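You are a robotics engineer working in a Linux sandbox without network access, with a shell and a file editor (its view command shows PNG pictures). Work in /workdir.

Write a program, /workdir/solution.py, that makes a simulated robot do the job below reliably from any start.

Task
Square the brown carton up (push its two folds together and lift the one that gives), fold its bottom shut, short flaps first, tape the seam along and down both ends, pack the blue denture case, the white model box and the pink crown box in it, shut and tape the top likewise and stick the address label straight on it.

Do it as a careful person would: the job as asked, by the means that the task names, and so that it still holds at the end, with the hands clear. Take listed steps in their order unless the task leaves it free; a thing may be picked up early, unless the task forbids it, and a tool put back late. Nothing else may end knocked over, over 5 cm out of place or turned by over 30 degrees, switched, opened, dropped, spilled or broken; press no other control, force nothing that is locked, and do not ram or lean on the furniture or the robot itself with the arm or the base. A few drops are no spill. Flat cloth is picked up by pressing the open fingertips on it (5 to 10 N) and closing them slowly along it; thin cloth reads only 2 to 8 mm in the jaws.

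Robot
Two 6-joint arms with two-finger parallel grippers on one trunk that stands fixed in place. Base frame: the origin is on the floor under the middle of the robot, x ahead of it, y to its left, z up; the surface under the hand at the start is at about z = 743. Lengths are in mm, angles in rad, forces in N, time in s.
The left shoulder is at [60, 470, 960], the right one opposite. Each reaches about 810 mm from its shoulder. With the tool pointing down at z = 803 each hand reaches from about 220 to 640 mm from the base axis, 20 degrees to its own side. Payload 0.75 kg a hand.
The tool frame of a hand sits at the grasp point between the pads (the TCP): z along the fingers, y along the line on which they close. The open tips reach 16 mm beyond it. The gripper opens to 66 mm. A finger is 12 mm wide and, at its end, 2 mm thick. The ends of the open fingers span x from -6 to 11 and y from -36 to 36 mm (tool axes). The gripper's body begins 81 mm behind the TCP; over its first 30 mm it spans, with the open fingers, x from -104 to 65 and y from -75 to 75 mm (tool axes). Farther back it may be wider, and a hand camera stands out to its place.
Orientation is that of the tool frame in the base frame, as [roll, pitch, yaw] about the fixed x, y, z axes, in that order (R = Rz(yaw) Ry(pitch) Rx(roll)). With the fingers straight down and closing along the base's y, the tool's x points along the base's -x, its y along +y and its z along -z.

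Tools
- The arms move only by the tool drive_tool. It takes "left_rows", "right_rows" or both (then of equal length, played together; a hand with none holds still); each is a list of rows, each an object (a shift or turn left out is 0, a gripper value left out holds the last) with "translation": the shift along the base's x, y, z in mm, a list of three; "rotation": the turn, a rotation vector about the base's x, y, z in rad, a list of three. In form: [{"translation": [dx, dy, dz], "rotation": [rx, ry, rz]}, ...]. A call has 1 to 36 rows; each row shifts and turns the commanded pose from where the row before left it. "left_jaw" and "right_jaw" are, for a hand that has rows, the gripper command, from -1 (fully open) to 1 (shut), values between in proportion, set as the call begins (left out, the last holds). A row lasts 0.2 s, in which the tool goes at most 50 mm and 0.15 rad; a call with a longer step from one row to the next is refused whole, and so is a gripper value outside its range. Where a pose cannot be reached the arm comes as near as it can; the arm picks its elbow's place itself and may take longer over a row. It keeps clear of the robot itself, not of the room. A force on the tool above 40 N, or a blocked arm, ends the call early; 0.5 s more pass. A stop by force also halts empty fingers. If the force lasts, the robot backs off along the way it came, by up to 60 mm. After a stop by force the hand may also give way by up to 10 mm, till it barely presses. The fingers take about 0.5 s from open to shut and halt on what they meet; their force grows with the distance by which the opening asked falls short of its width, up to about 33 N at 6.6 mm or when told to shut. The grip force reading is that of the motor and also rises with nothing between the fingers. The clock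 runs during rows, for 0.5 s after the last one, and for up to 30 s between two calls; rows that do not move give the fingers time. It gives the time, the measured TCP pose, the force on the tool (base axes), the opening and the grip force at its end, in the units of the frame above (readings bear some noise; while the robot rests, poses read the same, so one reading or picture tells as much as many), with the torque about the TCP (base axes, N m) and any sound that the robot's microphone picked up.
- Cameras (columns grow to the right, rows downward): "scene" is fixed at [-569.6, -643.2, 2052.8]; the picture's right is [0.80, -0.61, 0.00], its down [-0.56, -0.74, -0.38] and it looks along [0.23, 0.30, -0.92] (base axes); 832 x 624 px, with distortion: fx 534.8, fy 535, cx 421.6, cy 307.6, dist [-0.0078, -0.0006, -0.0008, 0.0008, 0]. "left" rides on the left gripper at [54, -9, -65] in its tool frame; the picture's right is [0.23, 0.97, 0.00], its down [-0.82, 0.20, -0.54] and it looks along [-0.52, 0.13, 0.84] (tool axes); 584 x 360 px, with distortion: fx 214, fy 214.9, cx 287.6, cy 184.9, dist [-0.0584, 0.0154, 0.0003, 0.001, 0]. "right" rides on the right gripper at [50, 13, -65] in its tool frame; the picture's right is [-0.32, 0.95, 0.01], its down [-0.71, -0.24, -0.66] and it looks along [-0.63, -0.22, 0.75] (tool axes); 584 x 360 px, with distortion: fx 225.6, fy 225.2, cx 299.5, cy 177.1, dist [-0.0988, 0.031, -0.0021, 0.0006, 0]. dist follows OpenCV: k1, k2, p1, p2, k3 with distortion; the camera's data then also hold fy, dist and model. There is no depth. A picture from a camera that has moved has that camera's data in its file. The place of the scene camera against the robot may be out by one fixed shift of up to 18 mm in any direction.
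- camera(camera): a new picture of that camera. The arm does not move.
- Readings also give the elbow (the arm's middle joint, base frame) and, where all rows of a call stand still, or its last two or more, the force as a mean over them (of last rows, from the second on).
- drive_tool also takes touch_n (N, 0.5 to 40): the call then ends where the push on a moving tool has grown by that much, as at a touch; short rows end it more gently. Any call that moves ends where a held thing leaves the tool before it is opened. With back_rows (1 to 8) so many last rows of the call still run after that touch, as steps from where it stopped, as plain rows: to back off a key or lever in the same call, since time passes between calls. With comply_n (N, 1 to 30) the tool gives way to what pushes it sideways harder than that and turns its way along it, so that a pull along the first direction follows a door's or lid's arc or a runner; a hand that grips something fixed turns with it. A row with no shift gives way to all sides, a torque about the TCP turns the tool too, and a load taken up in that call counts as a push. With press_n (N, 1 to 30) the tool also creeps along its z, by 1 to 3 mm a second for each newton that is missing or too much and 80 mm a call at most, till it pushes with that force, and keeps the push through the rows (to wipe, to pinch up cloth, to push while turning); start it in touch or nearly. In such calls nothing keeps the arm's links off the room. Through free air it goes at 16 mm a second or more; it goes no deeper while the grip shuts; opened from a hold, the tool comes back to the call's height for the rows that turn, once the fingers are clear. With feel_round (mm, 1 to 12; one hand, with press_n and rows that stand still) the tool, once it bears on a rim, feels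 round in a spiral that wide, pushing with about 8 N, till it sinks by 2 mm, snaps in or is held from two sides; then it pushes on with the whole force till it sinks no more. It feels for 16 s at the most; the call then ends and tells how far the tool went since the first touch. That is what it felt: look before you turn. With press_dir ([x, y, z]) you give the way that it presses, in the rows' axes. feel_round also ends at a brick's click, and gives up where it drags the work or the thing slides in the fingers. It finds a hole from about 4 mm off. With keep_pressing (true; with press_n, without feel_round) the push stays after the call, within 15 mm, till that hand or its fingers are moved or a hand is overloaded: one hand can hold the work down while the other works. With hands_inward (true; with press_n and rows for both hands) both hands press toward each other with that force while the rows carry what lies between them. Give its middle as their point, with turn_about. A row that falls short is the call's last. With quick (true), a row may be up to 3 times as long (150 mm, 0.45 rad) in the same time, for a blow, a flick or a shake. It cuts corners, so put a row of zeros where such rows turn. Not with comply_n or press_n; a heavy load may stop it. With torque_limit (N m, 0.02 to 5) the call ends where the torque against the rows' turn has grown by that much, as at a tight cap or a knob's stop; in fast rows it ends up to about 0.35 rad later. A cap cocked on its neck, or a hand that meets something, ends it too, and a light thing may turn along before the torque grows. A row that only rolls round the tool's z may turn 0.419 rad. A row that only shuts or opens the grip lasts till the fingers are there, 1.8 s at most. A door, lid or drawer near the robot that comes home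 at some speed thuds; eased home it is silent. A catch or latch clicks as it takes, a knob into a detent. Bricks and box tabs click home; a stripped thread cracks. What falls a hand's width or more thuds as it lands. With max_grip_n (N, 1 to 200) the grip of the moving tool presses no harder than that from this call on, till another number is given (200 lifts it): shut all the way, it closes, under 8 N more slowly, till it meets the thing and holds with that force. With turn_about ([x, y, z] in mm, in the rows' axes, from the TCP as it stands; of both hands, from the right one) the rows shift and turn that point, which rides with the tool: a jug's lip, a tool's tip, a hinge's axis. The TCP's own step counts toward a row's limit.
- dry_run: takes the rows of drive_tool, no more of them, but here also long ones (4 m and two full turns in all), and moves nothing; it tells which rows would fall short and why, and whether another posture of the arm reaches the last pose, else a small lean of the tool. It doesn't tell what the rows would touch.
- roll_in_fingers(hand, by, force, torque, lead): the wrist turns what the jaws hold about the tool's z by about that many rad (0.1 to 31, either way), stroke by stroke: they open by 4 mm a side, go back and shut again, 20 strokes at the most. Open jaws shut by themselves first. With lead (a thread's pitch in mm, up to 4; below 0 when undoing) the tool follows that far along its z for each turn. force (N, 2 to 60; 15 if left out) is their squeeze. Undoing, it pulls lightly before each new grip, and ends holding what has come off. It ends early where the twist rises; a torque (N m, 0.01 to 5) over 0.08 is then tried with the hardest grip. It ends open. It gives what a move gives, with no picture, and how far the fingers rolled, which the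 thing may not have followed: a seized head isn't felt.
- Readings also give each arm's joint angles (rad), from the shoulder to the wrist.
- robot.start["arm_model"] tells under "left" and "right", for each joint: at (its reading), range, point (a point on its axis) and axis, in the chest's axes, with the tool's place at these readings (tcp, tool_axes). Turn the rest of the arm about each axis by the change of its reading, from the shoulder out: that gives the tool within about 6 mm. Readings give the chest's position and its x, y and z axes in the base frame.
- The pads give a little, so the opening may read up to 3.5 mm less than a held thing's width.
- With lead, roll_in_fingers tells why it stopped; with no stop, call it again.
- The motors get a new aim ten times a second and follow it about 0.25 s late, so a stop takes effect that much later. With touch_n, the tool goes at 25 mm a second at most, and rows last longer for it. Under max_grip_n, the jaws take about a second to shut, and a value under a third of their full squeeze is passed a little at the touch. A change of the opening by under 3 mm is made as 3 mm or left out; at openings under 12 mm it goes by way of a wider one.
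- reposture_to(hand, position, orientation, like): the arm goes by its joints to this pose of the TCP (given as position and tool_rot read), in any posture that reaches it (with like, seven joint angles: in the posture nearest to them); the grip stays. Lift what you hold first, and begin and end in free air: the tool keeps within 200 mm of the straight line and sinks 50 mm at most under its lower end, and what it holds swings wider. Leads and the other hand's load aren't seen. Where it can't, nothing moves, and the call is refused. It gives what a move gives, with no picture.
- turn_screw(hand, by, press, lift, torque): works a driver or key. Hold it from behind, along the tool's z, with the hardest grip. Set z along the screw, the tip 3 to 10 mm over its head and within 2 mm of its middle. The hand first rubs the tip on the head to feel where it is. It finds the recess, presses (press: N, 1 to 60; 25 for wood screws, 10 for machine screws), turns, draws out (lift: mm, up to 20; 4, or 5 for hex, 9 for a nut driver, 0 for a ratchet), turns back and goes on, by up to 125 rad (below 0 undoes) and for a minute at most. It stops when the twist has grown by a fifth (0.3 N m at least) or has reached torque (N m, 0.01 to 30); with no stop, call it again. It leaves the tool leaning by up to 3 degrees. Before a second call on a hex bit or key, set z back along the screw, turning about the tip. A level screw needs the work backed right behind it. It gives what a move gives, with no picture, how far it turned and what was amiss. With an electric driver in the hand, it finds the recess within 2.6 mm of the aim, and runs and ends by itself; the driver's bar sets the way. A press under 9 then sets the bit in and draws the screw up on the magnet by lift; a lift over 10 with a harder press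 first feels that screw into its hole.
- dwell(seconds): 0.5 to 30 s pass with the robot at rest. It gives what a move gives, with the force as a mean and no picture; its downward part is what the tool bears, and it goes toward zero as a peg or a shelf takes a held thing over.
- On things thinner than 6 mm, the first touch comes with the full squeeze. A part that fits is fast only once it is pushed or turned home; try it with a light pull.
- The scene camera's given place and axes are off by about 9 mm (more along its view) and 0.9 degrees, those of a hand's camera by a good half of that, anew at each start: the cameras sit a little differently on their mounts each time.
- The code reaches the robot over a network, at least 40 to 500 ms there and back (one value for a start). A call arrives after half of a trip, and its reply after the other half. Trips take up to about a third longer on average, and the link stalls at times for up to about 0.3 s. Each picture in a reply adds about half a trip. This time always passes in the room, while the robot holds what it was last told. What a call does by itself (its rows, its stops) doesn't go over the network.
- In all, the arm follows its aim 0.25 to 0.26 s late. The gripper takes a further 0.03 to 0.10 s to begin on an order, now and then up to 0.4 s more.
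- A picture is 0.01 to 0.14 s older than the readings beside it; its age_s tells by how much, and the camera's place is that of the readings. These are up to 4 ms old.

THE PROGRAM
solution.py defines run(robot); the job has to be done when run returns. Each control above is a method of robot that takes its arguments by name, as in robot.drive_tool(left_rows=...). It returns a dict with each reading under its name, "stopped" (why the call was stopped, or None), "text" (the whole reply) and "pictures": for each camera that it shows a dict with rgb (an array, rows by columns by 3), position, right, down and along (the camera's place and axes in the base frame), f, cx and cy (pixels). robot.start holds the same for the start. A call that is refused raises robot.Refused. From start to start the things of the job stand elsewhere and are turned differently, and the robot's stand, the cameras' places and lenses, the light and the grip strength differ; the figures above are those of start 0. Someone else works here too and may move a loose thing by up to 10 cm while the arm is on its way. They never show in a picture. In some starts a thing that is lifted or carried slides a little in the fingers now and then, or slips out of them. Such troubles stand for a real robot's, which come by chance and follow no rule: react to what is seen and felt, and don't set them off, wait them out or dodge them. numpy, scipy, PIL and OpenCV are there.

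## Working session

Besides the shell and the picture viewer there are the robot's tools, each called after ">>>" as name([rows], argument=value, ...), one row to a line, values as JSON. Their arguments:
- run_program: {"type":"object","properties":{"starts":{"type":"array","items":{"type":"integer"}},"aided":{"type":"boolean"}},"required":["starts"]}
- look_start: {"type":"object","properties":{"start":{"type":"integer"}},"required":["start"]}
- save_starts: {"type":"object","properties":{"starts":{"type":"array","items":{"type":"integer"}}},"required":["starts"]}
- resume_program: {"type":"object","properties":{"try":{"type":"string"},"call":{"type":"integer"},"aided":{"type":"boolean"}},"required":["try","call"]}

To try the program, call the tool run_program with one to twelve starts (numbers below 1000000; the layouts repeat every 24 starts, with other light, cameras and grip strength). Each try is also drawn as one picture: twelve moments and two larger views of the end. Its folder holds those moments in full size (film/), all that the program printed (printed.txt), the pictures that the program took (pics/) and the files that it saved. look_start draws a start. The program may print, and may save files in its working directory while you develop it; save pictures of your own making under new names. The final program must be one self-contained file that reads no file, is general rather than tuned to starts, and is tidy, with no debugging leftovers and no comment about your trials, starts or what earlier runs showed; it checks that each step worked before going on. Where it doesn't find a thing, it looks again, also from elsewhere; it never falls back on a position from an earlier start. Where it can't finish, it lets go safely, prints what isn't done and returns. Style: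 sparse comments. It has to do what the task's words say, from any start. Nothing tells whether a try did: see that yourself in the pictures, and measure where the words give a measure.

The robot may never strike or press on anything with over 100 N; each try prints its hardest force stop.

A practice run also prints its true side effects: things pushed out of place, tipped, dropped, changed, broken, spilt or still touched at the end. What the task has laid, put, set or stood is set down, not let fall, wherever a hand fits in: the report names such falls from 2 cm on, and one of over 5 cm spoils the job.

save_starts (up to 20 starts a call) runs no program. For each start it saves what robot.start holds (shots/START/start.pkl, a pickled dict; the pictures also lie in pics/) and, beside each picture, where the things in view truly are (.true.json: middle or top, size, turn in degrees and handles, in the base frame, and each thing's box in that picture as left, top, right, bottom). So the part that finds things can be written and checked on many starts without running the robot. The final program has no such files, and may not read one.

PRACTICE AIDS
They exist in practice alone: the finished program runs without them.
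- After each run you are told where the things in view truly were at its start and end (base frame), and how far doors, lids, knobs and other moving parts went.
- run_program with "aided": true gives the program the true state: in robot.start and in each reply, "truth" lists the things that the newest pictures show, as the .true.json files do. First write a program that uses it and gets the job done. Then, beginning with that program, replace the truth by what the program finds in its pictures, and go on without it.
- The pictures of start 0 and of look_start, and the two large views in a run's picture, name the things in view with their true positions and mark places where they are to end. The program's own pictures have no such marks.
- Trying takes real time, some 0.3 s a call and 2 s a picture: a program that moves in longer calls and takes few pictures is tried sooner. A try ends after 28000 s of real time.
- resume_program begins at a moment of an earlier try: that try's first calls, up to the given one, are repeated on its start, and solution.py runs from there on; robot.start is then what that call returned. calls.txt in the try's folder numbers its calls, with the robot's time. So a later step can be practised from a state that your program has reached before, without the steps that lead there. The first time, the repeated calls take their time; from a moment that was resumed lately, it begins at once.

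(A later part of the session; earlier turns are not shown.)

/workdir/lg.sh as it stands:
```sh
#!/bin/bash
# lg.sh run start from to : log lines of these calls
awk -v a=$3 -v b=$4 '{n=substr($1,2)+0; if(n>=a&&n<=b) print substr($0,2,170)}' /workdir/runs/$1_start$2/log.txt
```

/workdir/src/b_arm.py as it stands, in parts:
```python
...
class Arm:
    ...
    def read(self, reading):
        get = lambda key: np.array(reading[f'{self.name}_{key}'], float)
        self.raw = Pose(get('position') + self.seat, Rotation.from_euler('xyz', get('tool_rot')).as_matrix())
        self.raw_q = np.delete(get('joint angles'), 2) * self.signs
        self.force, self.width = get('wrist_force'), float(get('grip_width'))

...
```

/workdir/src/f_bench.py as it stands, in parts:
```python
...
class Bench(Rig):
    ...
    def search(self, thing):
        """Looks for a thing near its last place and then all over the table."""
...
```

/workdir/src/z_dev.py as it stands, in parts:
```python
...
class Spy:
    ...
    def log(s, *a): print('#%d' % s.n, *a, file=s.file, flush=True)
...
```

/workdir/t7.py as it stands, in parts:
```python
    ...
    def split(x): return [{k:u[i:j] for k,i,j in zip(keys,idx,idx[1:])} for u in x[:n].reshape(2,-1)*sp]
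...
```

View /workdir/v/a.png

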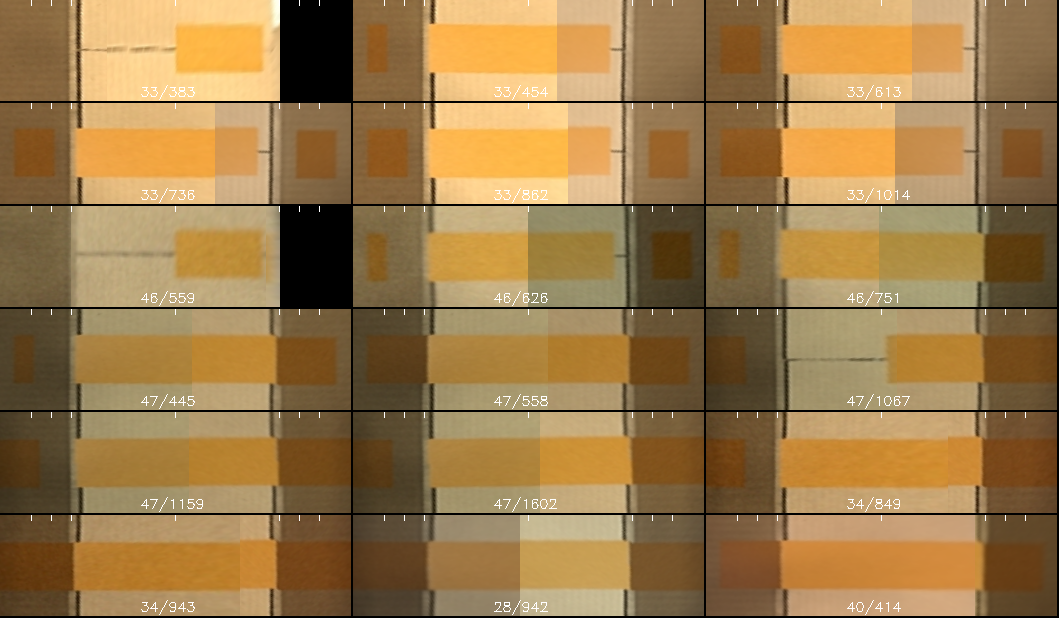

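```bash
cd /workdir && ./lg.sh 082 33 350 374 | grep -v '> see' ; echo; ./lg.sh 082 33 408 420; echo; ./lg.sh 082 33 650 660; echo 46; ./lg.sh 082 46 538 549; ./lg.sh 082 46 578 588
```

```text
350 hold_flaps:1829 L tip -69,1,62 lag 2,-1,-2 push 0,0,0 F 1,1,4 w66
351 hold_flaps:1830 L tip -67,2,58 lag -0,-2,2 push 0,0,0 F -12,-7,-2 w66
352 hold_flaps:1830 L tip -67,1,61 lag -1,-1,-1 push 0,0,0 F 1,1,-2 w66
353 hold_flaps:1830 L tip -67,-1,57 lag -0,1,3 push 0,0,0 F 10,9,1 w66
354 hold_flaps:1831 L tip -66,-2,23 lag -2,2,1 push 0,0,-8 F 1,1,10 w66
355 hold_flaps:1832 L tip -66,-2,5 lag -1,2,0 push 0,0,-14 F 2,2,18 w35
356 guide:1801 R tip 106,-2,257 lag -1,-1,-3 push 0,0,0 F -5,4,-1 w22
357 stick:1811 R tip 105,-3,253 lag 0,-0,1 push 0,0,0 F -5,2,-2 w22
358    heard: rip
358 guide:1801 R tip 104,-2,228 lag 1,-2,2 push 0,0,-7 F -2,2,8 w22
358 > stick (22, 12, -30) 1 0
359 guide:1801 R tip 104,-1,227 lag 1,-2,4 push 0,0,-9 F -1,-1,7 w22
360    heard: rip, rip
360 guide:1801 R tip 132,-5,240 lag -1,1,3 push 1,0,-9 F -4,3,5 w22
361 guide:1801 R tip 355,-4,74 lag 0,0,1 push 0,0,0 F -0,1,-1 w23
362 guide:1801 R tip 351,-8,45 lag 1,-0,1 push 0,0,0 F 0,2,-0 w23
363 guide:1801 R tip 332,-8,44 lag 5,-1,1 push -5,-0,0 F 5,1,-0 w25
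363 > wall -24 5 
364 guide:1801 R tip 352,-7,47 lag -0,-1,-2 push 0,0,0 F -2,-1,-10 w25
365    heard: snap
365 guide:1801 R tip 352,-7,26 lag -1,-1,1 push 0,0,0 F -3,-2,-0 w25
366 tape_right:1854 R tip 352,-8,28 lag -1,-0,-0 push 0,0,0 F 2,3,-10 w25
367 guide:1801 R tip 333,-8,26 lag 5,-0,1 push -5,-0,0 F 4,1,0 w25
367 > wall -42 5 
368 guide:1801 R tip 352,-9,31 lag -1,1,-3 push 0,0,0 F -1,-0,-10 w25
369 guide:1801 R tip 354,-8,9 lag -3,-0,0 push 0,0,0 F -3,-3,0 w25
370 tape_right:1854 R tip 351,-9,8 lag 0,1,1 push 0,0,0 F 2,1,-5 w25
371 guide:1801 R tip 331,-8,9 lag 7,-1,1 push -5,-0,0 F 4,1,-1 w26
371 > wall -60 7 
372 guide:1801 R tip 330,-7,-5 lag 8,-2,-2 push -6,-0,0 F 3,-3,1 w26
373 guide:1801 R tip 297,-6,292 lag 1,3,-3 push 0,0,0 F 1,-0,-8 w25
374 let_go:1842 L tip -96,0,91 lag -1,-0,4 push 0,0,0 F -0,-0,-5 w36

408 hold_edge:1837 L tip -14,-51,23 lag 1,-3,-1 push 0,0,0 F -11,-2,1 w14
409 hold_edge:1838 L tip -11,-55,25 lag -2,0,-2 push 0,0,0 F -9,-2,0 w14
410 hold_edge:1838 L tip -13,-54,23 lag -0,-0,-0 push 0,0,0 F 2,1,2 w14
411 hold_edge:1839 L tip -12,-54,8 lag -1,-1,-2 push 0,0,-14 F 1,1,17 w14
412 guide:1801 R tip -109,-2,232 lag -1,2,0 push 0,0,0 F 9,-5,-10 w22
413 guide:1801 R tip -142,-1,200 lag -1,0,1 push 0,0,0 F 11,-5,-10 w22
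414    heard: rip
414 guide:1801 R tip -127,6,203 lag -5,-7,-3 push 5,0,0 F 10,-5,-10 w24
414 > stick (-114, -43, -4) 1 0
415 guide:1801 R tip -120,6,233 lag -4,-6,1 push 5,0,0 F -5,0,-9 w25
415 > up 
416 guide:1801 R tip -61,-1,265 lag 2,0,1 push 0,0,0 F -10,4,1 w22
417 guide:1801 R tip -58,-1,260 lag 0,1,-6 push 0,0,-9 F -4,1,12 w22
418    heard: snap, rip, rip, rip, rip, rip
418 guide:1801 R tip 89,-0,259 lag -1,0,-5 push 1,0,-9 F -5,3,7 w22
419    heard: snap
419 guide:1801 R tip 272,-0,296 lag -2,-0,1 push 0,0,0 F -2,-4,-8 w22
420 let_go:1842 L tip -36,-87,82 lag -1,-1,3 push 0,0,0 F 10,2,-1 w14

650 hold_flaps:1832 L tip -70,5,6 lag 3,-5,-1 push 0,0,-14 F -3,-1,18 w35
651 guide:1801 R tip 108,-6,255 lag -2,1,-2 push 0,0,0 F -4,6,1 w22
652 stick:1811 R tip 105,-6,252 lag 0,1,1 push 0,0,0 F 2,0,0 w22
653    heard: rip
653 guide:1801 R tip 104,-4,228 lag 1,-1,2 push 0,0,-7 F -3,3,6 w22
653 > stick (22, 12, -30) 1 0
654 guide:1801 R tip 105,-3,227 lag 0,-2,3 push 0,0,-9 F 0,2,6 w22
655    heard: rip, rip
655 guide:1801 R tip 132,-6,240 lag 0,1,2 push 1,-0,-9 F -4,5,3 w22
656 guide:1801 R tip 354,-7,70 lag 1,2,4 push 0,0,0 F -4,-2,-2 w22
657 guide:1801 R tip 351,-11,43 lag -0,1,1 push 0,0,0 F 2,1,-1 w22
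658    heard: snap, rip
658 guide:1801 R tip 338,-10,43 lag -1,0,1 push -5,-0,0 F 9,2,-2 w23
658 > wall -24 -1 heard: snap, rip
659    heard: rip
659 guide:1801 R tip 338,-8,10 lag -1,-2,-2 push -6,0,0 F 5,-3,1 w23
660    heard: snap
660 guide:1801 R tip 299,-8,290 lag -0,3,-2 push 0,0,0 F 0,0,-8 w23
46
538 hold_flaps:1831 L tip -68,-2,22 lag 1,2,1 push 0,0,-8 F -1,1,11 w66
539 hold_flaps:1832 L tip -68,-1,7 lag 1,1,-2 push 0,0,-14 F -1,1,21 w35
540 guide:1801 R tip 108,-4,257 lag 0,1,0 push 0,0,0 F -6,4,0 w22
541    heard: rip
541 guide:1801 R tip 108,-1,234 lag 1,-2,0 push 0,0,-7 F -2,0,7 w22
541 > stick (22, 12, -30) 1 0
542 guide:1801 R tip 107,-1,233 lag 1,-2,1 push 0,0,-9 F -1,0,8 w22
543    heard: rip, rip
543 guide:1801 R tip 134,-4,247 lag 0,1,0 push 1,-0,-9 F -4,2,6 w22
544 guide:1801 R tip 357,-4,70 lag 3,0,4 push 0,0,0 F -4,-2,-1 w22
545 guide:1801 R tip 355,-8,41 lag 1,-0,3 push 0,0,0 F -0,2,-1 w22
546 tape_right:1854 R tip 356,-8,44 lag -0,-0,0 push 0,0,0 F 2,4,-10 w22
547    heard: snap, rip
547 guide:1801 R tip 347,-6,43 lag -5,-2,1 push -5,-0,0 F 9,1,-1 w24
547 > wall -24 -5 heard: snap, rip
548    heard: rip
548 guide:1801 R tip 346,-5,8 lag -4,-3,0 push -6,0,0 F 7,-3,1 w24
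549    heard: snap
549 guide:1801 R tip 301,-5,291 lag 1,2,1 push 0,0,0 F 2,0,-8 w24
578 hold_edge:1839 L tip -12,-53,9 lag -1,-1,-2 push 0,0,-14 F 5,0,17 w14
579 guide:1801 R tip -112,-6,226 lag 1,1,3 push 0,0,0 F 10,-3,-8 w24
580 guide:1801 R tip -143,-6,196 lag -1,1,2 push 0,0,0 F 12,-4,-8 w23
581 stick:1811 R tip -143,-5,197 lag -1,1,1 push 0,0,0 F 10,-4,-7 w23
582    heard: rip
582 guide:1801 R tip -129,1,199 lag -4,-6,-2 push 5,-0,0 F 8,-3,-9 w24
582 > stick (-114, -43, -4) 1 0
583 guide:1801 R tip -121,1,230 lag -3,-6,1 push 5,-0,0 F -12,3,-4 w24
583 > up 
584 guide:1801 R tip -62,-5,259 lag 1,-0,4 push 0,0,0 F -11,4,1 w22
585 tape_left:1874 R tip -60,-5,262 lag -0,0,1 push 0,0,0 F -4,1,-6 w22
586    heard: snap, rip
586 guide:1801 R tip -59,-4,257 lag 0,-1,-6 push 0,0,-9 F -4,-0,13 w22
587    heard: rip, rip, rip, rip
587 guide:1801 R tip 86,-6,257 lag 0,1,-6 push 1,0,-9 F -5,1,8 w22
588    heard: rip, snap
588 guide:1801 R tip 268,-7,296 lag -0,2,-1 push 0,0,0 F -2,4,-4 w22
```

```bash
cd /workdir && sed -n 1,379p src/b_arm.py
```

```text
# ---------------------------------------------------------------- arms

UPPER, FORE, HAND, KINK = 305.85, 300.0, 199.7, 0.196
Q_MIN = vec(-3.05, -1.81, 0.33, -3.05, -1.83, -3.05)
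Q_MAX = vec(3.05, 1.22, 3.0, 3.05, 2.19, 3.05)
FRICTION = rad([0.2, 0.65, 0.48, 0.15, 0.12, 0.3])
STIFFNESS = vec(55, 265, 227, 100, 150, 15) * 1000
SHOULDER, OPEN = vec(60, 470, 960), 66.0
CAMERA = vec(52, 0, -65)
FINGER = vec((2, 2, 11, 5), (1, 4, 0, 8), (-1, 7, -15, 12), (-12, 11, -35, 13), (6, 11, -35, 13), (-20, 13, -55, 14),
             (8, 13, -55, 14))
PALM = vec(*[(-7, y, -86, 21) for y in range(-56, 57, 28)], (0, 0, -115, 26), (0, 0, -148, 42), (0, 0, -200, 33),
           (52, 0, -78, 18), (-88, 0, -113, 28), (-50, 0, -118, 14))
NO_LOAD = np.zeros((0, 4))
STAND = span((-200, -600, 0), (187, 600, 845))


class Arm:
    """One arm. Poses and joints are true ones: the readings plus the calibrated joint offsets."""

    def __init__(self, name, reading):
        self.name = name
        self.side = 1 if name == 'left' else -1
        self.shoulder = SHOULDER * (1, self.side, 1)
        self.signs = vec(-self.side, 1, 1, -self.side, 1, -self.side)
        self.offset, self.seat, self.eye = np.zeros(6), NONE, Pose()
        self.gap = OPEN
        self.unload()
        self.read(reading)
        self.sight = reading['pictures'][name]['along'] @ self.raw.R
        self.restart()

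    def unload(self):
        self.load, self.weight, self.least_width = NO_LOAD, 0, -1

    def adjust(self, offset, seat, eye):
        shift = seat - self.seat
        self.shoulder, self.raw, self.aim = self.shoulder + shift, self.raw.shifted(shift), self.aim.shifted(shift)
        self.goal_q = self.goal_q + offset - self.offset
        self.offset, self.seat, self.eye = offset, seat, eye

    def chain(self, q):
        a = deg(q)
        base = rz(a[0])
        elbow = self.shoulder + base @ vec(np.sin(q[1] + KINK), 0, np.cos(q[1] + KINK)) * UPPER
        fore = base @ ry(a[1] + a[2]) @ rz(a[3])
        wrist = elbow + fore[:, 2] * FORE
        R = fore @ ry(a[4]) @ rz(a[5])
        points = np.array([self.shoulder, self.shoulder, elbow, wrist, wrist, wrist])
        hinges = np.array([UP, base[:, 1], base[:, 1], fore[:, 2], fore[:, 1], R[:, 2]])
        return Pose(wrist + R[:, 2] * HAND, R), points, hinges

    def fk(self, q):
        return self.chain(q)[0]

    def ik(self, pose, near=None):
        w = pose.p - pose.R[:, 2] * HAND - self.shoulder
        c = (w @ w - UPPER ** 2 - FORE ** 2) / (2 * UPPER * FORE)
        bend = np.arccos(min(max(c, -1), 1)) - max(c - 1, 0)
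        lean = np.arctan2(np.hypot(w[0], w[1]), w[2]) - np.arctan2(FORE * np.sin(bend), UPPER + FORE * np.cos(bend))
        waist = np.arctan2(w[1], w[0])
        M = (rz(deg(waist)) @ ry(deg(lean + bend))).T @ pose.R
        both = [vec(waist, lean - KINK, bend + KINK, np.arctan2(s * M[1, 2], s * M[0, 2]),
                    s * np.arccos(min(max(M[2, 2], -1), 1)), np.arctan2(s * M[2, 1], -s * M[2, 0])) for s in (1, -1)]
        if near is None:
            return both
        return min((near + wrap(q - near) for q in both), key=lambda q: norm(q - near))

    def room(self, q):
        """The least distance of a joint from its limit, of the arm from full stretch, or of the hand from the forearm."""
        folded = max(1.85 - abs(q[4]), np.cos(q[5]) * np.sign(q[4]) + 0.5)
        stretched = 0.76 * (q[2] - KINK) * abs(q[2] - KINK) - 0.05
        return min(np.delete(q - self.offset - Q_MIN, 2).min(), (Q_MAX - q + self.offset).min(), stretched, folded)

    def balls(self, q, gap=None):
        pose, points, _ = self.chain(q)
        finger = FINGER + vec(0, (max(self.gap, self.width) if gap is None else gap) / 2, 0, 0)
        upper = points[1] + np.arange(4)[:, None] / 4 * (points[2] - points[1])
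        fore = points[2] + np.arange(8)[:, None] / 7 * (points[3] - points[2])
        return np.vstack([carried(pose, np.vstack([finger, finger * vec(1, -1, 1, 1), PALM, self.load])),
                          np.column_stack([np.vstack([upper, fore]), np.full(12, 33)])])

    def gaps(self, postures, things, gap=None):
        """The clearance from the things, and from the stand as the robot's own guard reckons it."""
        commanded = np.array([self.balls(q - self.offset, gap)[:2 * len(FINGER) + len(PALM)] for q in postures])
        return np.minimum(clearance([self.balls(q, gap) for q in postures], things),
                          clearance(commanded - (*self.seat, 0), [STAND]) + 3)

    def plan(self, poses, things=(), gap=None):
        """The better way through the poses: its margin (mm) to things, limits and wrist flips, and its postures."""
        poses = filled(poses)
        allowed = [2.5 * a.angle_to(b) + norm(b.p - a.p) / 150 for a, b in zip(poses, poses[1:])]
        found = []
        for q in self.ik(poses[0]):
            track = [q]
            for pose in poses[1:]:
                track.append(self.ik(pose, track[-1]))
            flip = (abs(np.diff(track, axis=0))[:, 3] - allowed).max(initial=0)
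            bent = min(p[4] * np.sign(q[4]) for p in track) if allowed else 1
            margin = min(100 * min(map(self.room, track)), 40 - 60 * flip, 150 * bent - 10)
            found.append((min(margin, 25) - norm(q - self.goal_q), margin, track))
        _, margin, track = max(found, key=lambda f: f[0])
        if margin <= 0:
            return margin - 100, track
        if things:
            margin = min(margin, self.gaps(track, things, gap).min())
        return margin, track

    def sag(self, q):
        pose, points, hinges = self.chain(q)
        hand = pose.R[:, 2] - 0.12 * pose.R[:, 0]
        fore = hand + hinges[3]
        levers = np.array([hand, fore + 2.4 * unit(points[2] - points[1]), fore, hand, hand, hand])
        return rad(vec(0, 0.42, 0.42, 0.47, 0.2, 0.6)) * (np.cross(UP, levers) * hinges).sum(1)

    def give(self, q, force):
        pose, points, hinges = self.chain(q)
        return np.cross(hinges, pose.p - points) @ force / STIFFNESS

    def spring(self, q, force):
        return self.fk(q + self.give(q, force)).p - self.fk(q).p

    def read(self, reading):
        get = lambda key: np.array(reading[f'{self.name}_{key}'], float)
        self.raw = Pose(get('position') + self.seat, Rotation.from_euler('xyz', get('tool_rot')).as_matrix())
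        self.raw_q = np.delete(get('joint angles'), 2) * self.signs
        self.force, self.width = get('wrist_force'), float(get('grip_width'))

    @property
    def q(self):
        return self.raw_q + self.offset

    @property
    def pose(self):
        return self.fk(self.q) @ self.fk(self.raw_q).inv() @ self.raw

    @property
    def goal(self):
        return self.fk(self.goal_q)

    @property
    def lag(self):
        return self.goal.p - self.pose.p

    def restart(self):
        """Takes the arm's place as its goal. While it is adrift, the robot's commanded pose is only a guess."""
        self.aim, self.goal_q, self.adrift = self.fk(self.raw_q - self.sag(self.q)), self.q, True
        self.way, self.trim, self.push = np.zeros(6), np.zeros(6), NONE

    def want(self, q, push):
        """The command that brings the joints to q, with allowance for sag, friction and the wanted push."""
        step = q - self.goal_q
        self.way = np.clip(self.way + (step + self.give(q, push - self.push)) / rad(0.15), -1, 1)
        self.trim *= np.exp(-norm(step[:3]) / 0.6)
        self.goal_q, self.push = q, push
        extra = self.way * FRICTION + self.trim + self.give(q, push + UP * self.weight) - self.sag(q)
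        return np.clip(q - self.offset + extra, Q_MIN - 0.02, Q_MAX + 0.02)

    def row(self, q, push):
        aim = self.fk(self.want(q, push))
        shift, spin = aim.p - self.aim.p, turn_of(aim.R @ self.aim.R.T)
        part = min(1, 49.5 / max(norm(shift), 1e-9), 0.148 / max(norm(spin), 1e-9))
        self.aim = self.aim.toward(aim, part)
        return {'translation': (shift * part).tolist(), 'rotation': (spin * part).tolist()}

    def correct(self):
        miss = self.goal_q - self.q
        far = abs(miss) > rad(vec(0.07, 0.07, 0.1, 0.15, 0.15, 0.4))
        way = np.where(far, np.sign(miss), self.way)
        self.trim += np.where(far, np.clip(miss, -0.05, 0.05), 0) - 0.15 * (way - self.way) * FRICTION
        self.way = way


def between(a, b, fine=1.0):
    """Postures from a (left out) to b, a row apart."""
    d = abs(b - a)
    rows = int(fine * max(d @ vec(600, 600, 450, 150, 200, 0) / 55, d.sum() / 0.2, d.max() / 0.12)) + 1
    return list(np.linspace(a, b, rows + 1)[1:])


class Rig:
    """Moves the two arms and keeps them clear of the known things."""

    def __init__(self, robot):
        self.robot = robot
        self.left, self.right = self.arms = [Arm(name, robot.start) for name in ('left', 'right')]
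        self.stopped, self.heard = None, ''
        self.things = {'stand': [STAND]}

    def other(self, arm):
        return self.right if arm is self.left else self.left

    def free_arms(self):
        return [arm for arm in self.arms if not len(arm.load)]

    def around(self, *but):
        return [thing for name, things in self.things.items() if name not in but for thing in things]

    def obstacles(self, arm):
        other = self.other(arm)
        return self.around() + [other.balls(other.q) * (1, 1, 1, 1.6)]

    def play(self, tracks, pushes=None, gaps=None, hold=0, **options):
        """Runs the arms along lists of postures. Tells whether they got through."""
        pushes, gaps = pushes or {}, gaps or {}
        arms = [a for a in self.arms if a in tracks or a in gaps or a in pushes]
        rows = max([len(t) for t in tracks.values()] + [1]) + hold
        for arm, gap in gaps.items():
            arm.gap = gap
            options[arm.name + '_jaw'] = float(np.clip(1 - 2 * gap / OPEN, -1, 1))
        before = {a: a.push for a in arms}
        for first in range(0, rows, 36):
            for arm in arms:
                track = tracks.get(arm) or [arm.goal_q]
                change = pushes.get(arm, before[arm]) - before[arm]
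                options[arm.name + '_rows'] = [
                    arm.row(track[min(i, len(track) - 1)], before[arm] + change * min(1, (i + 1) / min(3, rows)))
                    for i in range(first, min(first + 36, rows))]
            if not self.note(self.robot.drive_tool(**options), arms):
                return False
        return True

    def note(self, reply, moved):
        short = [arm for arm in moved if f'{arm.name} hand out of reach' in reply['text']]
        self.stopped = reply['stopped'] or ('out of reach' if short else None)
        self.heard += ''.join(line for line in reply['text'].splitlines() if line.startswith('heard'))
        for arm in self.arms:
            arm.read(reply)
        for arm in self.arms if reply['stopped'] else short:
            arm.restart()
        for arm in self.arms:
            if arm.width < arm.least_width:
                arm.unload()
                raise Failed(f'a thing has slipped out of the {arm.name} hand')
        return not self.stopped

    def move(self, ways, step=35, spin=0.11, tries=3, **options):
        """Takes each arm along straight lines through its poses, in step with the other."""
        ways = {a: [a.goal] + (w if isinstance(w, list) else [w]) for a, w in ways.items()}
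        tracks = {a: [] for a in ways}
        for leg in range(1, max(map(len, ways.values()), default=0)):
            ends = {a: w[leg - 1:leg + 1] for a, w in ways.items() if leg < len(w)}
            rows = max(a.steps_to(b, step, spin) for a, b in ends.values())
            for (arm, (a, b)), i in itertools.product(ends.items(), range(rows)):
                last = (tracks[arm] or [arm.goal_q])[-1]
                q = arm.ik(a.toward(b, (i + 1) / rows), last)
                if arm.room(q) < min(-0.04, arm.room(last)):
                    raise Failed(f'the {arm.name} arm does not reach {b.p.round()}')
                tracks[arm].append(q)
        if self.play(tracks, **options):
            return
        if 'left the tool' not in self.stopped or not tries:
            raise Failed(self.stopped)
        self.move({arm: way[-1] for arm, way in ways.items()}, step, spin, tries - 1, **options)

    def route(self, arm, goal):
        """A chain of postures to the goal that stays clear of the things and of the other arm."""
        things = self.obstacles(arm)
        ends = [arm.goal_q, goal]
        at_ends = arm.gaps(ends, things)

        def free(qs):
            need = np.minimum((at_ends - 3 + 40 * cdist(qs, ends)).min(1), 18)
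            return (arm.gaps(qs, things) > need).all() and min(map(arm.room, qs)) > -0.1

        if free(between(*ends, 2)):
            return ends
        random = np.random.default_rng(0)
        nodes = [arm.ik(arm.fk(q).ahead(-back).raised(up), q)
                 for q in ends for back, up in ((0, 70), (0, 160), (70, 0), (70, 90))]
        nodes += [q - vec(0, up, 0, 0, 0, 0) for q in ends + [sum(ends) / 2] for up in (0.15, 0.4)]
        for spread in (0, 0.25, 0.6):
            nodes += [q + spread * (random.normal(size=6) - vec(0, 1, 0, 0, 0, 0)) for q in np.linspace(*ends, 25) if spread]
            usable = ends + [q for q in nodes if free([q])]
            cost, sound = cdist(usable, usable, w=vec(4, 4, 3, 1, 1, 0.5)) + 0.2, set()
            while (before := shortest_path(cost, indices=0, return_predecessors=True)[1])[1] >= 0:
                chain = [1]
                while chain[0]:
                    chain.insert(0, before[chain[0]])
                for i, j in zip(chain, chain[1:]):
                    if (i, j) not in sound and not free(between(usable[i], usable[j], 2)):
                        cost[i, j] = cost[j, i] = np.inf
                        break
                    sound.add((i, j))
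                else:
                    return [usable[i] for i in chain]
        raise Failed(f'no free way for the {arm.name} arm')

    def hop(self, arm, q, splits=3):
        """Takes the arm to a posture by its joints, which also works with a straight wrist or elbow."""
        start = arm.goal_q
        want = arm.want(q, NONE)
        aim = arm.fk(want)
        try:
            reply = self.robot.reposture_to(hand=arm.name, position=aim.p.tolist(),
                                            orientation=Rotation.from_matrix(aim.R).as_euler('xyz').tolist(),
                                            like=np.insert(want * arm.signs, 2, 0).tolist())
        except self.robot.Refused:
            arm.goal_q = start
            if not splits:
                return self.play({arm: between(start, q)})
            return self.hop(arm, (start + q) / 2, splits - 1) and self.hop(arm, q, splits - 1)
        arm.aim, arm.adrift = aim, False
        return self.note(reply, [arm])

    def go(self, arm, goal, gap=None):
        """Takes an arm through free air to a posture."""
        gaps = {} if gap in (None, arm.gap) else {arm: gap}
        arm.gap = gaps.get(arm, arm.gap)
        for _ in range(3):
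            chain = self.route(arm, goal)
            track = chain[:1] + [q for a, b in zip(chain, chain[1:]) for q in between(a, b)]
            for straight, group in itertools.groupby(zip(track, track[1:]), lambda s: any(abs(q[4]) < 0.2 or q[2] < 0.28 for q in s)):
                part = [b for _, b in group]
                if straight:
                    stops = [q for q in part[:-1] if any(np.allclose(q, c) for c in chain)] + part[-1:]
                    through = (not gaps or self.jaws(gaps)) and all(self.hop(arm, q) for q in stops)
                else:
                    through = self.play({arm: part}, pushes={arm: NONE}, gaps=gaps, hold=3 * (bool(gaps) and len(part) < 4))
                gaps = {}
                if not through:
                    break
            if not self.stopped and (arm.adrift or norm(arm.lag) > 15):
                self.hop(arm, goal, 0)
            if norm(arm.pose.p - arm.fk(goal).p) < 25 and abs(arm.q - goal).max() < 0.8 and not self.stopped:
                return
        raise Failed(f'the {arm.name} arm was held up on its way')

    def reach(self, ways, gap=None):
        """Takes each arm to the first of its poses, in a posture that suits the others."""
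        plans = {arm: arm.plan(poses) for arm, poses in ways.items()}
        for arm, (_, track) in plans.items():
            if min(map(arm.room, track)) < -0.03:
                raise Failed(f'the work is out of reach of the {arm.name} arm')
        for arm, (_, track) in plans.items():
            self.go(arm, track[0], gap)

    def lift(self, height, *arms):
        """Raises the hands, and draws them back where they would get out of reach."""
        ways = {}
        for arm in arms or self.arms:
            options = [arm.goal.shifted(height * (UP + k * unit(arm.shoulder - arm.goal.p) * (1, 1, 0))) for k in (0, 0.3, 0.6)]
            options = [arm.ik(pose, arm.goal_q) for pose in options] + [arm.goal_q - vec(0, height / 400, 0, 0, 0, 0)]
            ways[arm] = arm.fk(max(options, key=lambda q: min(arm.room(q), q[4] * np.sign(arm.goal_q[4]) - 0.12, 0.03)))
        self.move(ways, 20, pushes=dict.fromkeys(ways, NONE))

    def back_off(self):
        """Stops pushing, parts empty fingers and raises the hands from wherever they have got to."""
        for arm in self.arms:
            arm.goal_q, arm.trim = arm.q, np.zeros(6)
        for arm in self.free_arms():
            arm.unload()
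        self.play({}, pushes=dict.fromkeys(self.arms, NONE), hold=3, gaps={arm: max(arm.gap, 40) for arm in self.free_arms()})
        self.lift(110)

    def settle(self, *arms, within=1.2, tries=3):
        for _ in range(tries):
            off = [a for a in arms if norm(a.lag) > within or a.pose.angle_to(a.goal) > 0.01 * within]
            if not off:
                break
            for arm in off:
                arm.correct()
            self.play({a: [a.goal_q] for a in off})

    def jaws(self, gaps, hold=3, **options):
        return self.play({}, gaps=gaps, hold=hold, **options)

    def press(self, pushes, hold=2):
        return self.play({}, pushes=pushes, hold=hold)

    def bear_down(self, most):
        """Presses harder until the hands are down at their goals."""
        for _ in range(3):
            high = [arm for arm in self.arms if arm.lag[2] < -1 and arm.push[2] > -most]
            if high and not self.stopped:
                self.press({arm: vec(*arm.push[:2], max(arm.push[2] + arm.lag[2] / arm.spring(arm.goal_q, UP)[2], -most))
                            for arm in high}, 1)
```

```bash
cd /workdir && cat > t11.py <<'E'
import glob,re,sys
for f in sorted(sum([glob.glob(f'runs/{r}_start*/log.txt') for r in sys.argv[1:]],[])):
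    L=open(f).read().split('\n'); held=None; out=[]
    for i,l in enumerate(L):
        if '> held' in l: held=re.search(r'true swing (\d+) pry (\S+) h \[(.*)\]',l); hx=re.search(r'\[(.*?)\]',l).group(1).replace('.','').split()
        if '> up' in l:
            g=[k for k in L[i-6:i] if 'guide' in k][-2:]
            lag=[re.search(r'lag (\S+)',k).group(1).split(',')[0] for k in g]; w=[k.split()[-1][1:] for k in g]
            out.append('%s s%s k%s: %d r l%s w%s'%(hx[3],hx[0],hx[2],l.count('rip'),'/'.join(lag),'/'.join(w)))
    if out: print(f[5:-8].replace('start',''),' | '.join(out[:5]))
E
python3 t11.py 076 080 082; head -5 runs/082_start47/calls.txt; grep -n "class HeldGun" -A42 src/e_things.py; grep -n "class Gun" -A40 src/e_things.py
```

```text
076_0 130 s-2 k5: 2 r l-2/1 w23/23 | 139 s-2 k3: 2 r l-3/-0 w23/23
076_13 138 s-0 k3: 1 r l-4/-3 w23/23 | 135 s3 k0: 2 r l0/2 w23/23
076_15 134 s-5 k3: 2 r l-4/-2 w23/23 | 141 s1 k3: 2 r l-3/-2 w24/24
076_17 144 s-2 k0: 2 r l-2/-0 w23/24 | 137 s-2 k1: 2 r l0/2 w23/23
076_2 137 s-4 k2: 1 r l-2/1 w23/24 | 137 s-2 k3: 2 r l-0/3 w23/23
076_22 138 s-5 k2: 2 r l-5/-3 w23/23 | 140 s-4 k0: 1 r l-2/0 w23/24
076_7 148 s-9 k3: 0 r l-6/-4 w24/24 | 133 s-4 k0: 1 r l-1/1 w23/24
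076_8 139 s-6 k-1: 2 r l-4/-2 w23/23
080_0 131 s-4 k4: 2 r l-0/2 w23/23 | 131 s-2 k1: 2 r l-0/3 w23/23
080_10 135 s-2 k0: 2 r l-1/2 w23/23
080_11 142 s-11 k0: 1 r l-2/1 w23/23 | 136 s-8 k2: 2 r l-0/3 w23/23
080_18 136 s-6 k5: 2 r l-4/0 w23/23 | 144 s2 k3: 2 r l-1/0 w23/23
080_19 148 s-9 k4: 1 r l-4/-1 w23/24 | 131 s-4 k2: 2 r l1/4 w23/23
080_20 137 s-4 k4: 2 r l-2/-1 w24/24 | 143 s3 k2: 0 r l-4/-3 w24/24 | 136 s1 k1: 2 r l-2/-1 w24/24
080_21 141 s-5 k2: 0 r l-5/-3 w24/24 | 131 s-5 k0: 1 r l-5/-0 w24/24
080_23 142 s-6 k6: 0 r l-6/-4 w24/24 | 135 s-4 k3: 1 r l-4/-1 w24/24
080_5 150 s-6 k4: 2 r l-4/-2 w23/23
080_6 138 s1 k1: 2 r l-2/0 w23/23
080_8 140 s-5 k1: 2 r l-4/0 w23/23 | 144 s-15 k2: 2 r l-3/-1 w23/23
082_25 139 s-8 k2: 2 r l-0/1 w23/23 | 132 s-5 k-2: 2 r l2/4 w23/23
082_27 138 s-8 k-3: 1 r l-4/-3 w24/24 | 126 s-6 k-2: 2 r l1/4 w23/23
082_28 136 s-7 k2: 2 r l-6/-1 w24/24 | 145 s-5 k-2: 0 r l-6/-3 w24/24
082_29 135 s-2 k1: 2 r l-7/-5 w23/24 | 144 s2 k-3: 1 r l-4/-3 w24/24
082_30 137 s-7 k-5: 2 r l-3/1 w23/23 | 140 s-12 k-1: 2 r l-2/-1 w23/24
082_33 141 s-9 k-1: 0 r l-5/-4 w24/25 | 150 s-4 k3: 0 r l-7/-5 w24/24 | 130 s1 k-3: 2 r l-3/-1 w24/24
082_34 141 s-5 k-3: 1 r l-4/-4 w24/24 | 143 s-5 k-1: 0 r l-4/-4 w24/24 | 136 s-7 k-3: 1 r l-2/-1 w24/24
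082_36 130 s-2 k0: 2 r l-2/2 w23/23 | 131 s-0 k-3: 2 r l2/5 w23/23
082_38 137 s-10 k-1: 2 r l0/1 w23/23 | 133 s-3 k-1: 2 r l2/5 w23/23
082_40 147 s-2 k-4: 0 r l-5/-2 w24/24 | 138 s5 k-2: 2 r l-1/1 w23/24
082_46 145 s-6 k-6: 0 r l-4/-3 w24/24 | 143 s-2 k-8: 0 r l-4/-3 w24/24 | 140 s1 k-4: 1 r l-3/-1 w24/24 | 141 s-5 k-5: 1 r l-2/-1 w24/24 | 142 s-11 k-5: 1 r l-1/0 w23/24
082_47 142 s-6 k2: 0 r l-5/-3 w24/25 | 144 s-2 k-2: 1 r l-4/-3 w24/24 | 142 s-0 k-5: 0 r l-5/-3 w24/25 | 143 s1 k-2: 0 r l-3/-3 w24/24 | 143 s1 k-3: 0 r l-3/-1 w24/24
1 6.1 s drive_tool
2 7.0 s reposture_to
3 10.7 s drive_tool
4 11.6 s reposture_to
5 12.8 s dwell
187:class HeldGun(Gun):
188-    """Its x holds how far the gun has slipped in the fingers, and its swing, pry and twist between them."""
189-    bulk = vec((0, 0, 14, 15), (0, 0, -14, 15), (-35, 18, 0, 30), (-180, 36, 0, 18),
190-               *[(30 * cosd(a) - 107, 30 * sind(a) + 60, 0, 29) for a in range(0, 360, 60)])
191-    x = vec(-3, 1, 0, 139, 0, 0)
192-
193-    def __init__(self, arm):
194-        self.arm = arm
195-
196-    @staticmethod
197-    def grip(x):
198-        return Pose(x[:3] + Gun.handle, rx(x[5]) @ rz(-x[4]) @ pointing(x[3])).ahead(-13)
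199-
200-    def find(self, views):
201-        hand = self.arm.pose
202-        shape = lambda x: [pose @ part for pose in [hand @ self.grip(x).inv()] for part in self.parts]
203-        outline = Outline(shape, self.x, views)
204-        x, pries = changed(self.x, [1, 5], (1, 0)), np.arange(-8, 11, 1.5)
205-        x = outline.best(x, [changed(x, [3, 4], (swing, pry)) for swing in np.arange(95, 165, 1.5) for pry in pries])
206-        x = outline.best(x, [changed(x, [0, 4], (x[0] + slip, pry)) for slip in range(-30, 25, 6) for pry in pries])
207-        x = outline.best(x, [changed(x, [0, 2, 3], (x[0] + slip, sunk, x[3] - (sunk - x[2]) / 2.4 + swing))
208-                             for slip in (-6, 0, 6) for sunk in range(-12, 29, 4) for swing in np.arange(-3, 4, 1.5)])
209-        return outline.refine(x, (6, 2, 4, 3, 3, 3))
210-
211-
212-def nearest(views, point, count=8):
213-    return sorted((v for v in views if v.pick(v.clear, point[None])[1][0]), key=lambda v: norm(v.pose.p - point))[:count]
214-
215-
155:class Gun:
156-    """The tape gun. Its origin is the middle of the roller; its x axis leads from the handle to it and z out of the hub.
157-    Its x holds the middle of the roll and the yaw, roll and pitch."""
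158-    name = 'tape gun'
159-    hub, handle = vec(-106, 60, 1), vec(-236, 36, 0)
160-    parts = (Drum(Pose(hub), (110, 110, 50)), Drum(Pose(hub), (76, 76, 50.2)), Drum(Pose(), (23, 23, 52)),
161-             Block(Pose((-233, 36, 0)), (126, 21, 29)), Wedge(Pose((-88, 36.5, -27.5)), (190, 81, 2)))
162-    x, tumbled = None, False
163-
164-    def pose(self, x):
165-        return frame(x) @ Pose(R=rx(x[4]) @ ry(x[5])) @ Pose(-self.hub)
166-
167-    def level(self, x):
168-        """The pose of a gun that lies flat, hub up, with its handle in the same place."""
169-        return Pose(self.pose(x) @ self.handle, rz(x[3])) @ Pose(-self.handle)
170-
171-    def blocks(self, x):
172-        return [self.pose(x) @ part for part in self.parts]
173-
174-    def find(self, views, area, floor):
175-        points, found = grid(*area, 4, floor + 54), []
176-        red, brown, handle = vote(views, points, 'red'), vote(views, points, 'brown'), vote(views, points - 18 * UP, 'red')
177-        for roll, bare in ((0, slice(12)), (180, slice(9, 11)))[:1 + self.tumbled]:
178-            pose, score = match(points, [(circle(28)[bare], red), (circle(47)[bare], brown), (circle(66), 1 - red),
179-                                         ([[(x, -24 * cosd(roll)) for x in (-180, -80)]], handle)], range(0, 360, 4))
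180-            x = vec(*pose.p[:2], floor + 29 - roll / 60, pose.yaw, roll, 0)
181-            outline = Outline(self.blocks, x, nearest(views, pose.p))
182-            x, share = outline.refine(outline.sweep(x, 8, range(-12, 13, 2))[0], (5, 5, 2, 4) + (4, 4) * self.tumbled)
183-            found.append((x, min(score, share)))
184-        return max(found, key=lambda f: f[1])
185-
186-
187-class HeldGun(Gun):
188-    """Its x holds how far the gun has slipped in the fingers, and its swing, pry and twist between them."""
189-    bulk = vec((0, 0, 14, 15), (0, 0, -14, 15), (-35, 18, 0, 30), (-180, 36, 0, 18),
190-               *[(30 * cosd(a) - 107, 30 * sind(a) + 60, 0, 29) for a in range(0, 360, 60)])
191-    x = vec(-3, 1, 0, 139, 0, 0)
192-
193-    def __init__(self, arm):
194-        self.arm = arm
195-
```

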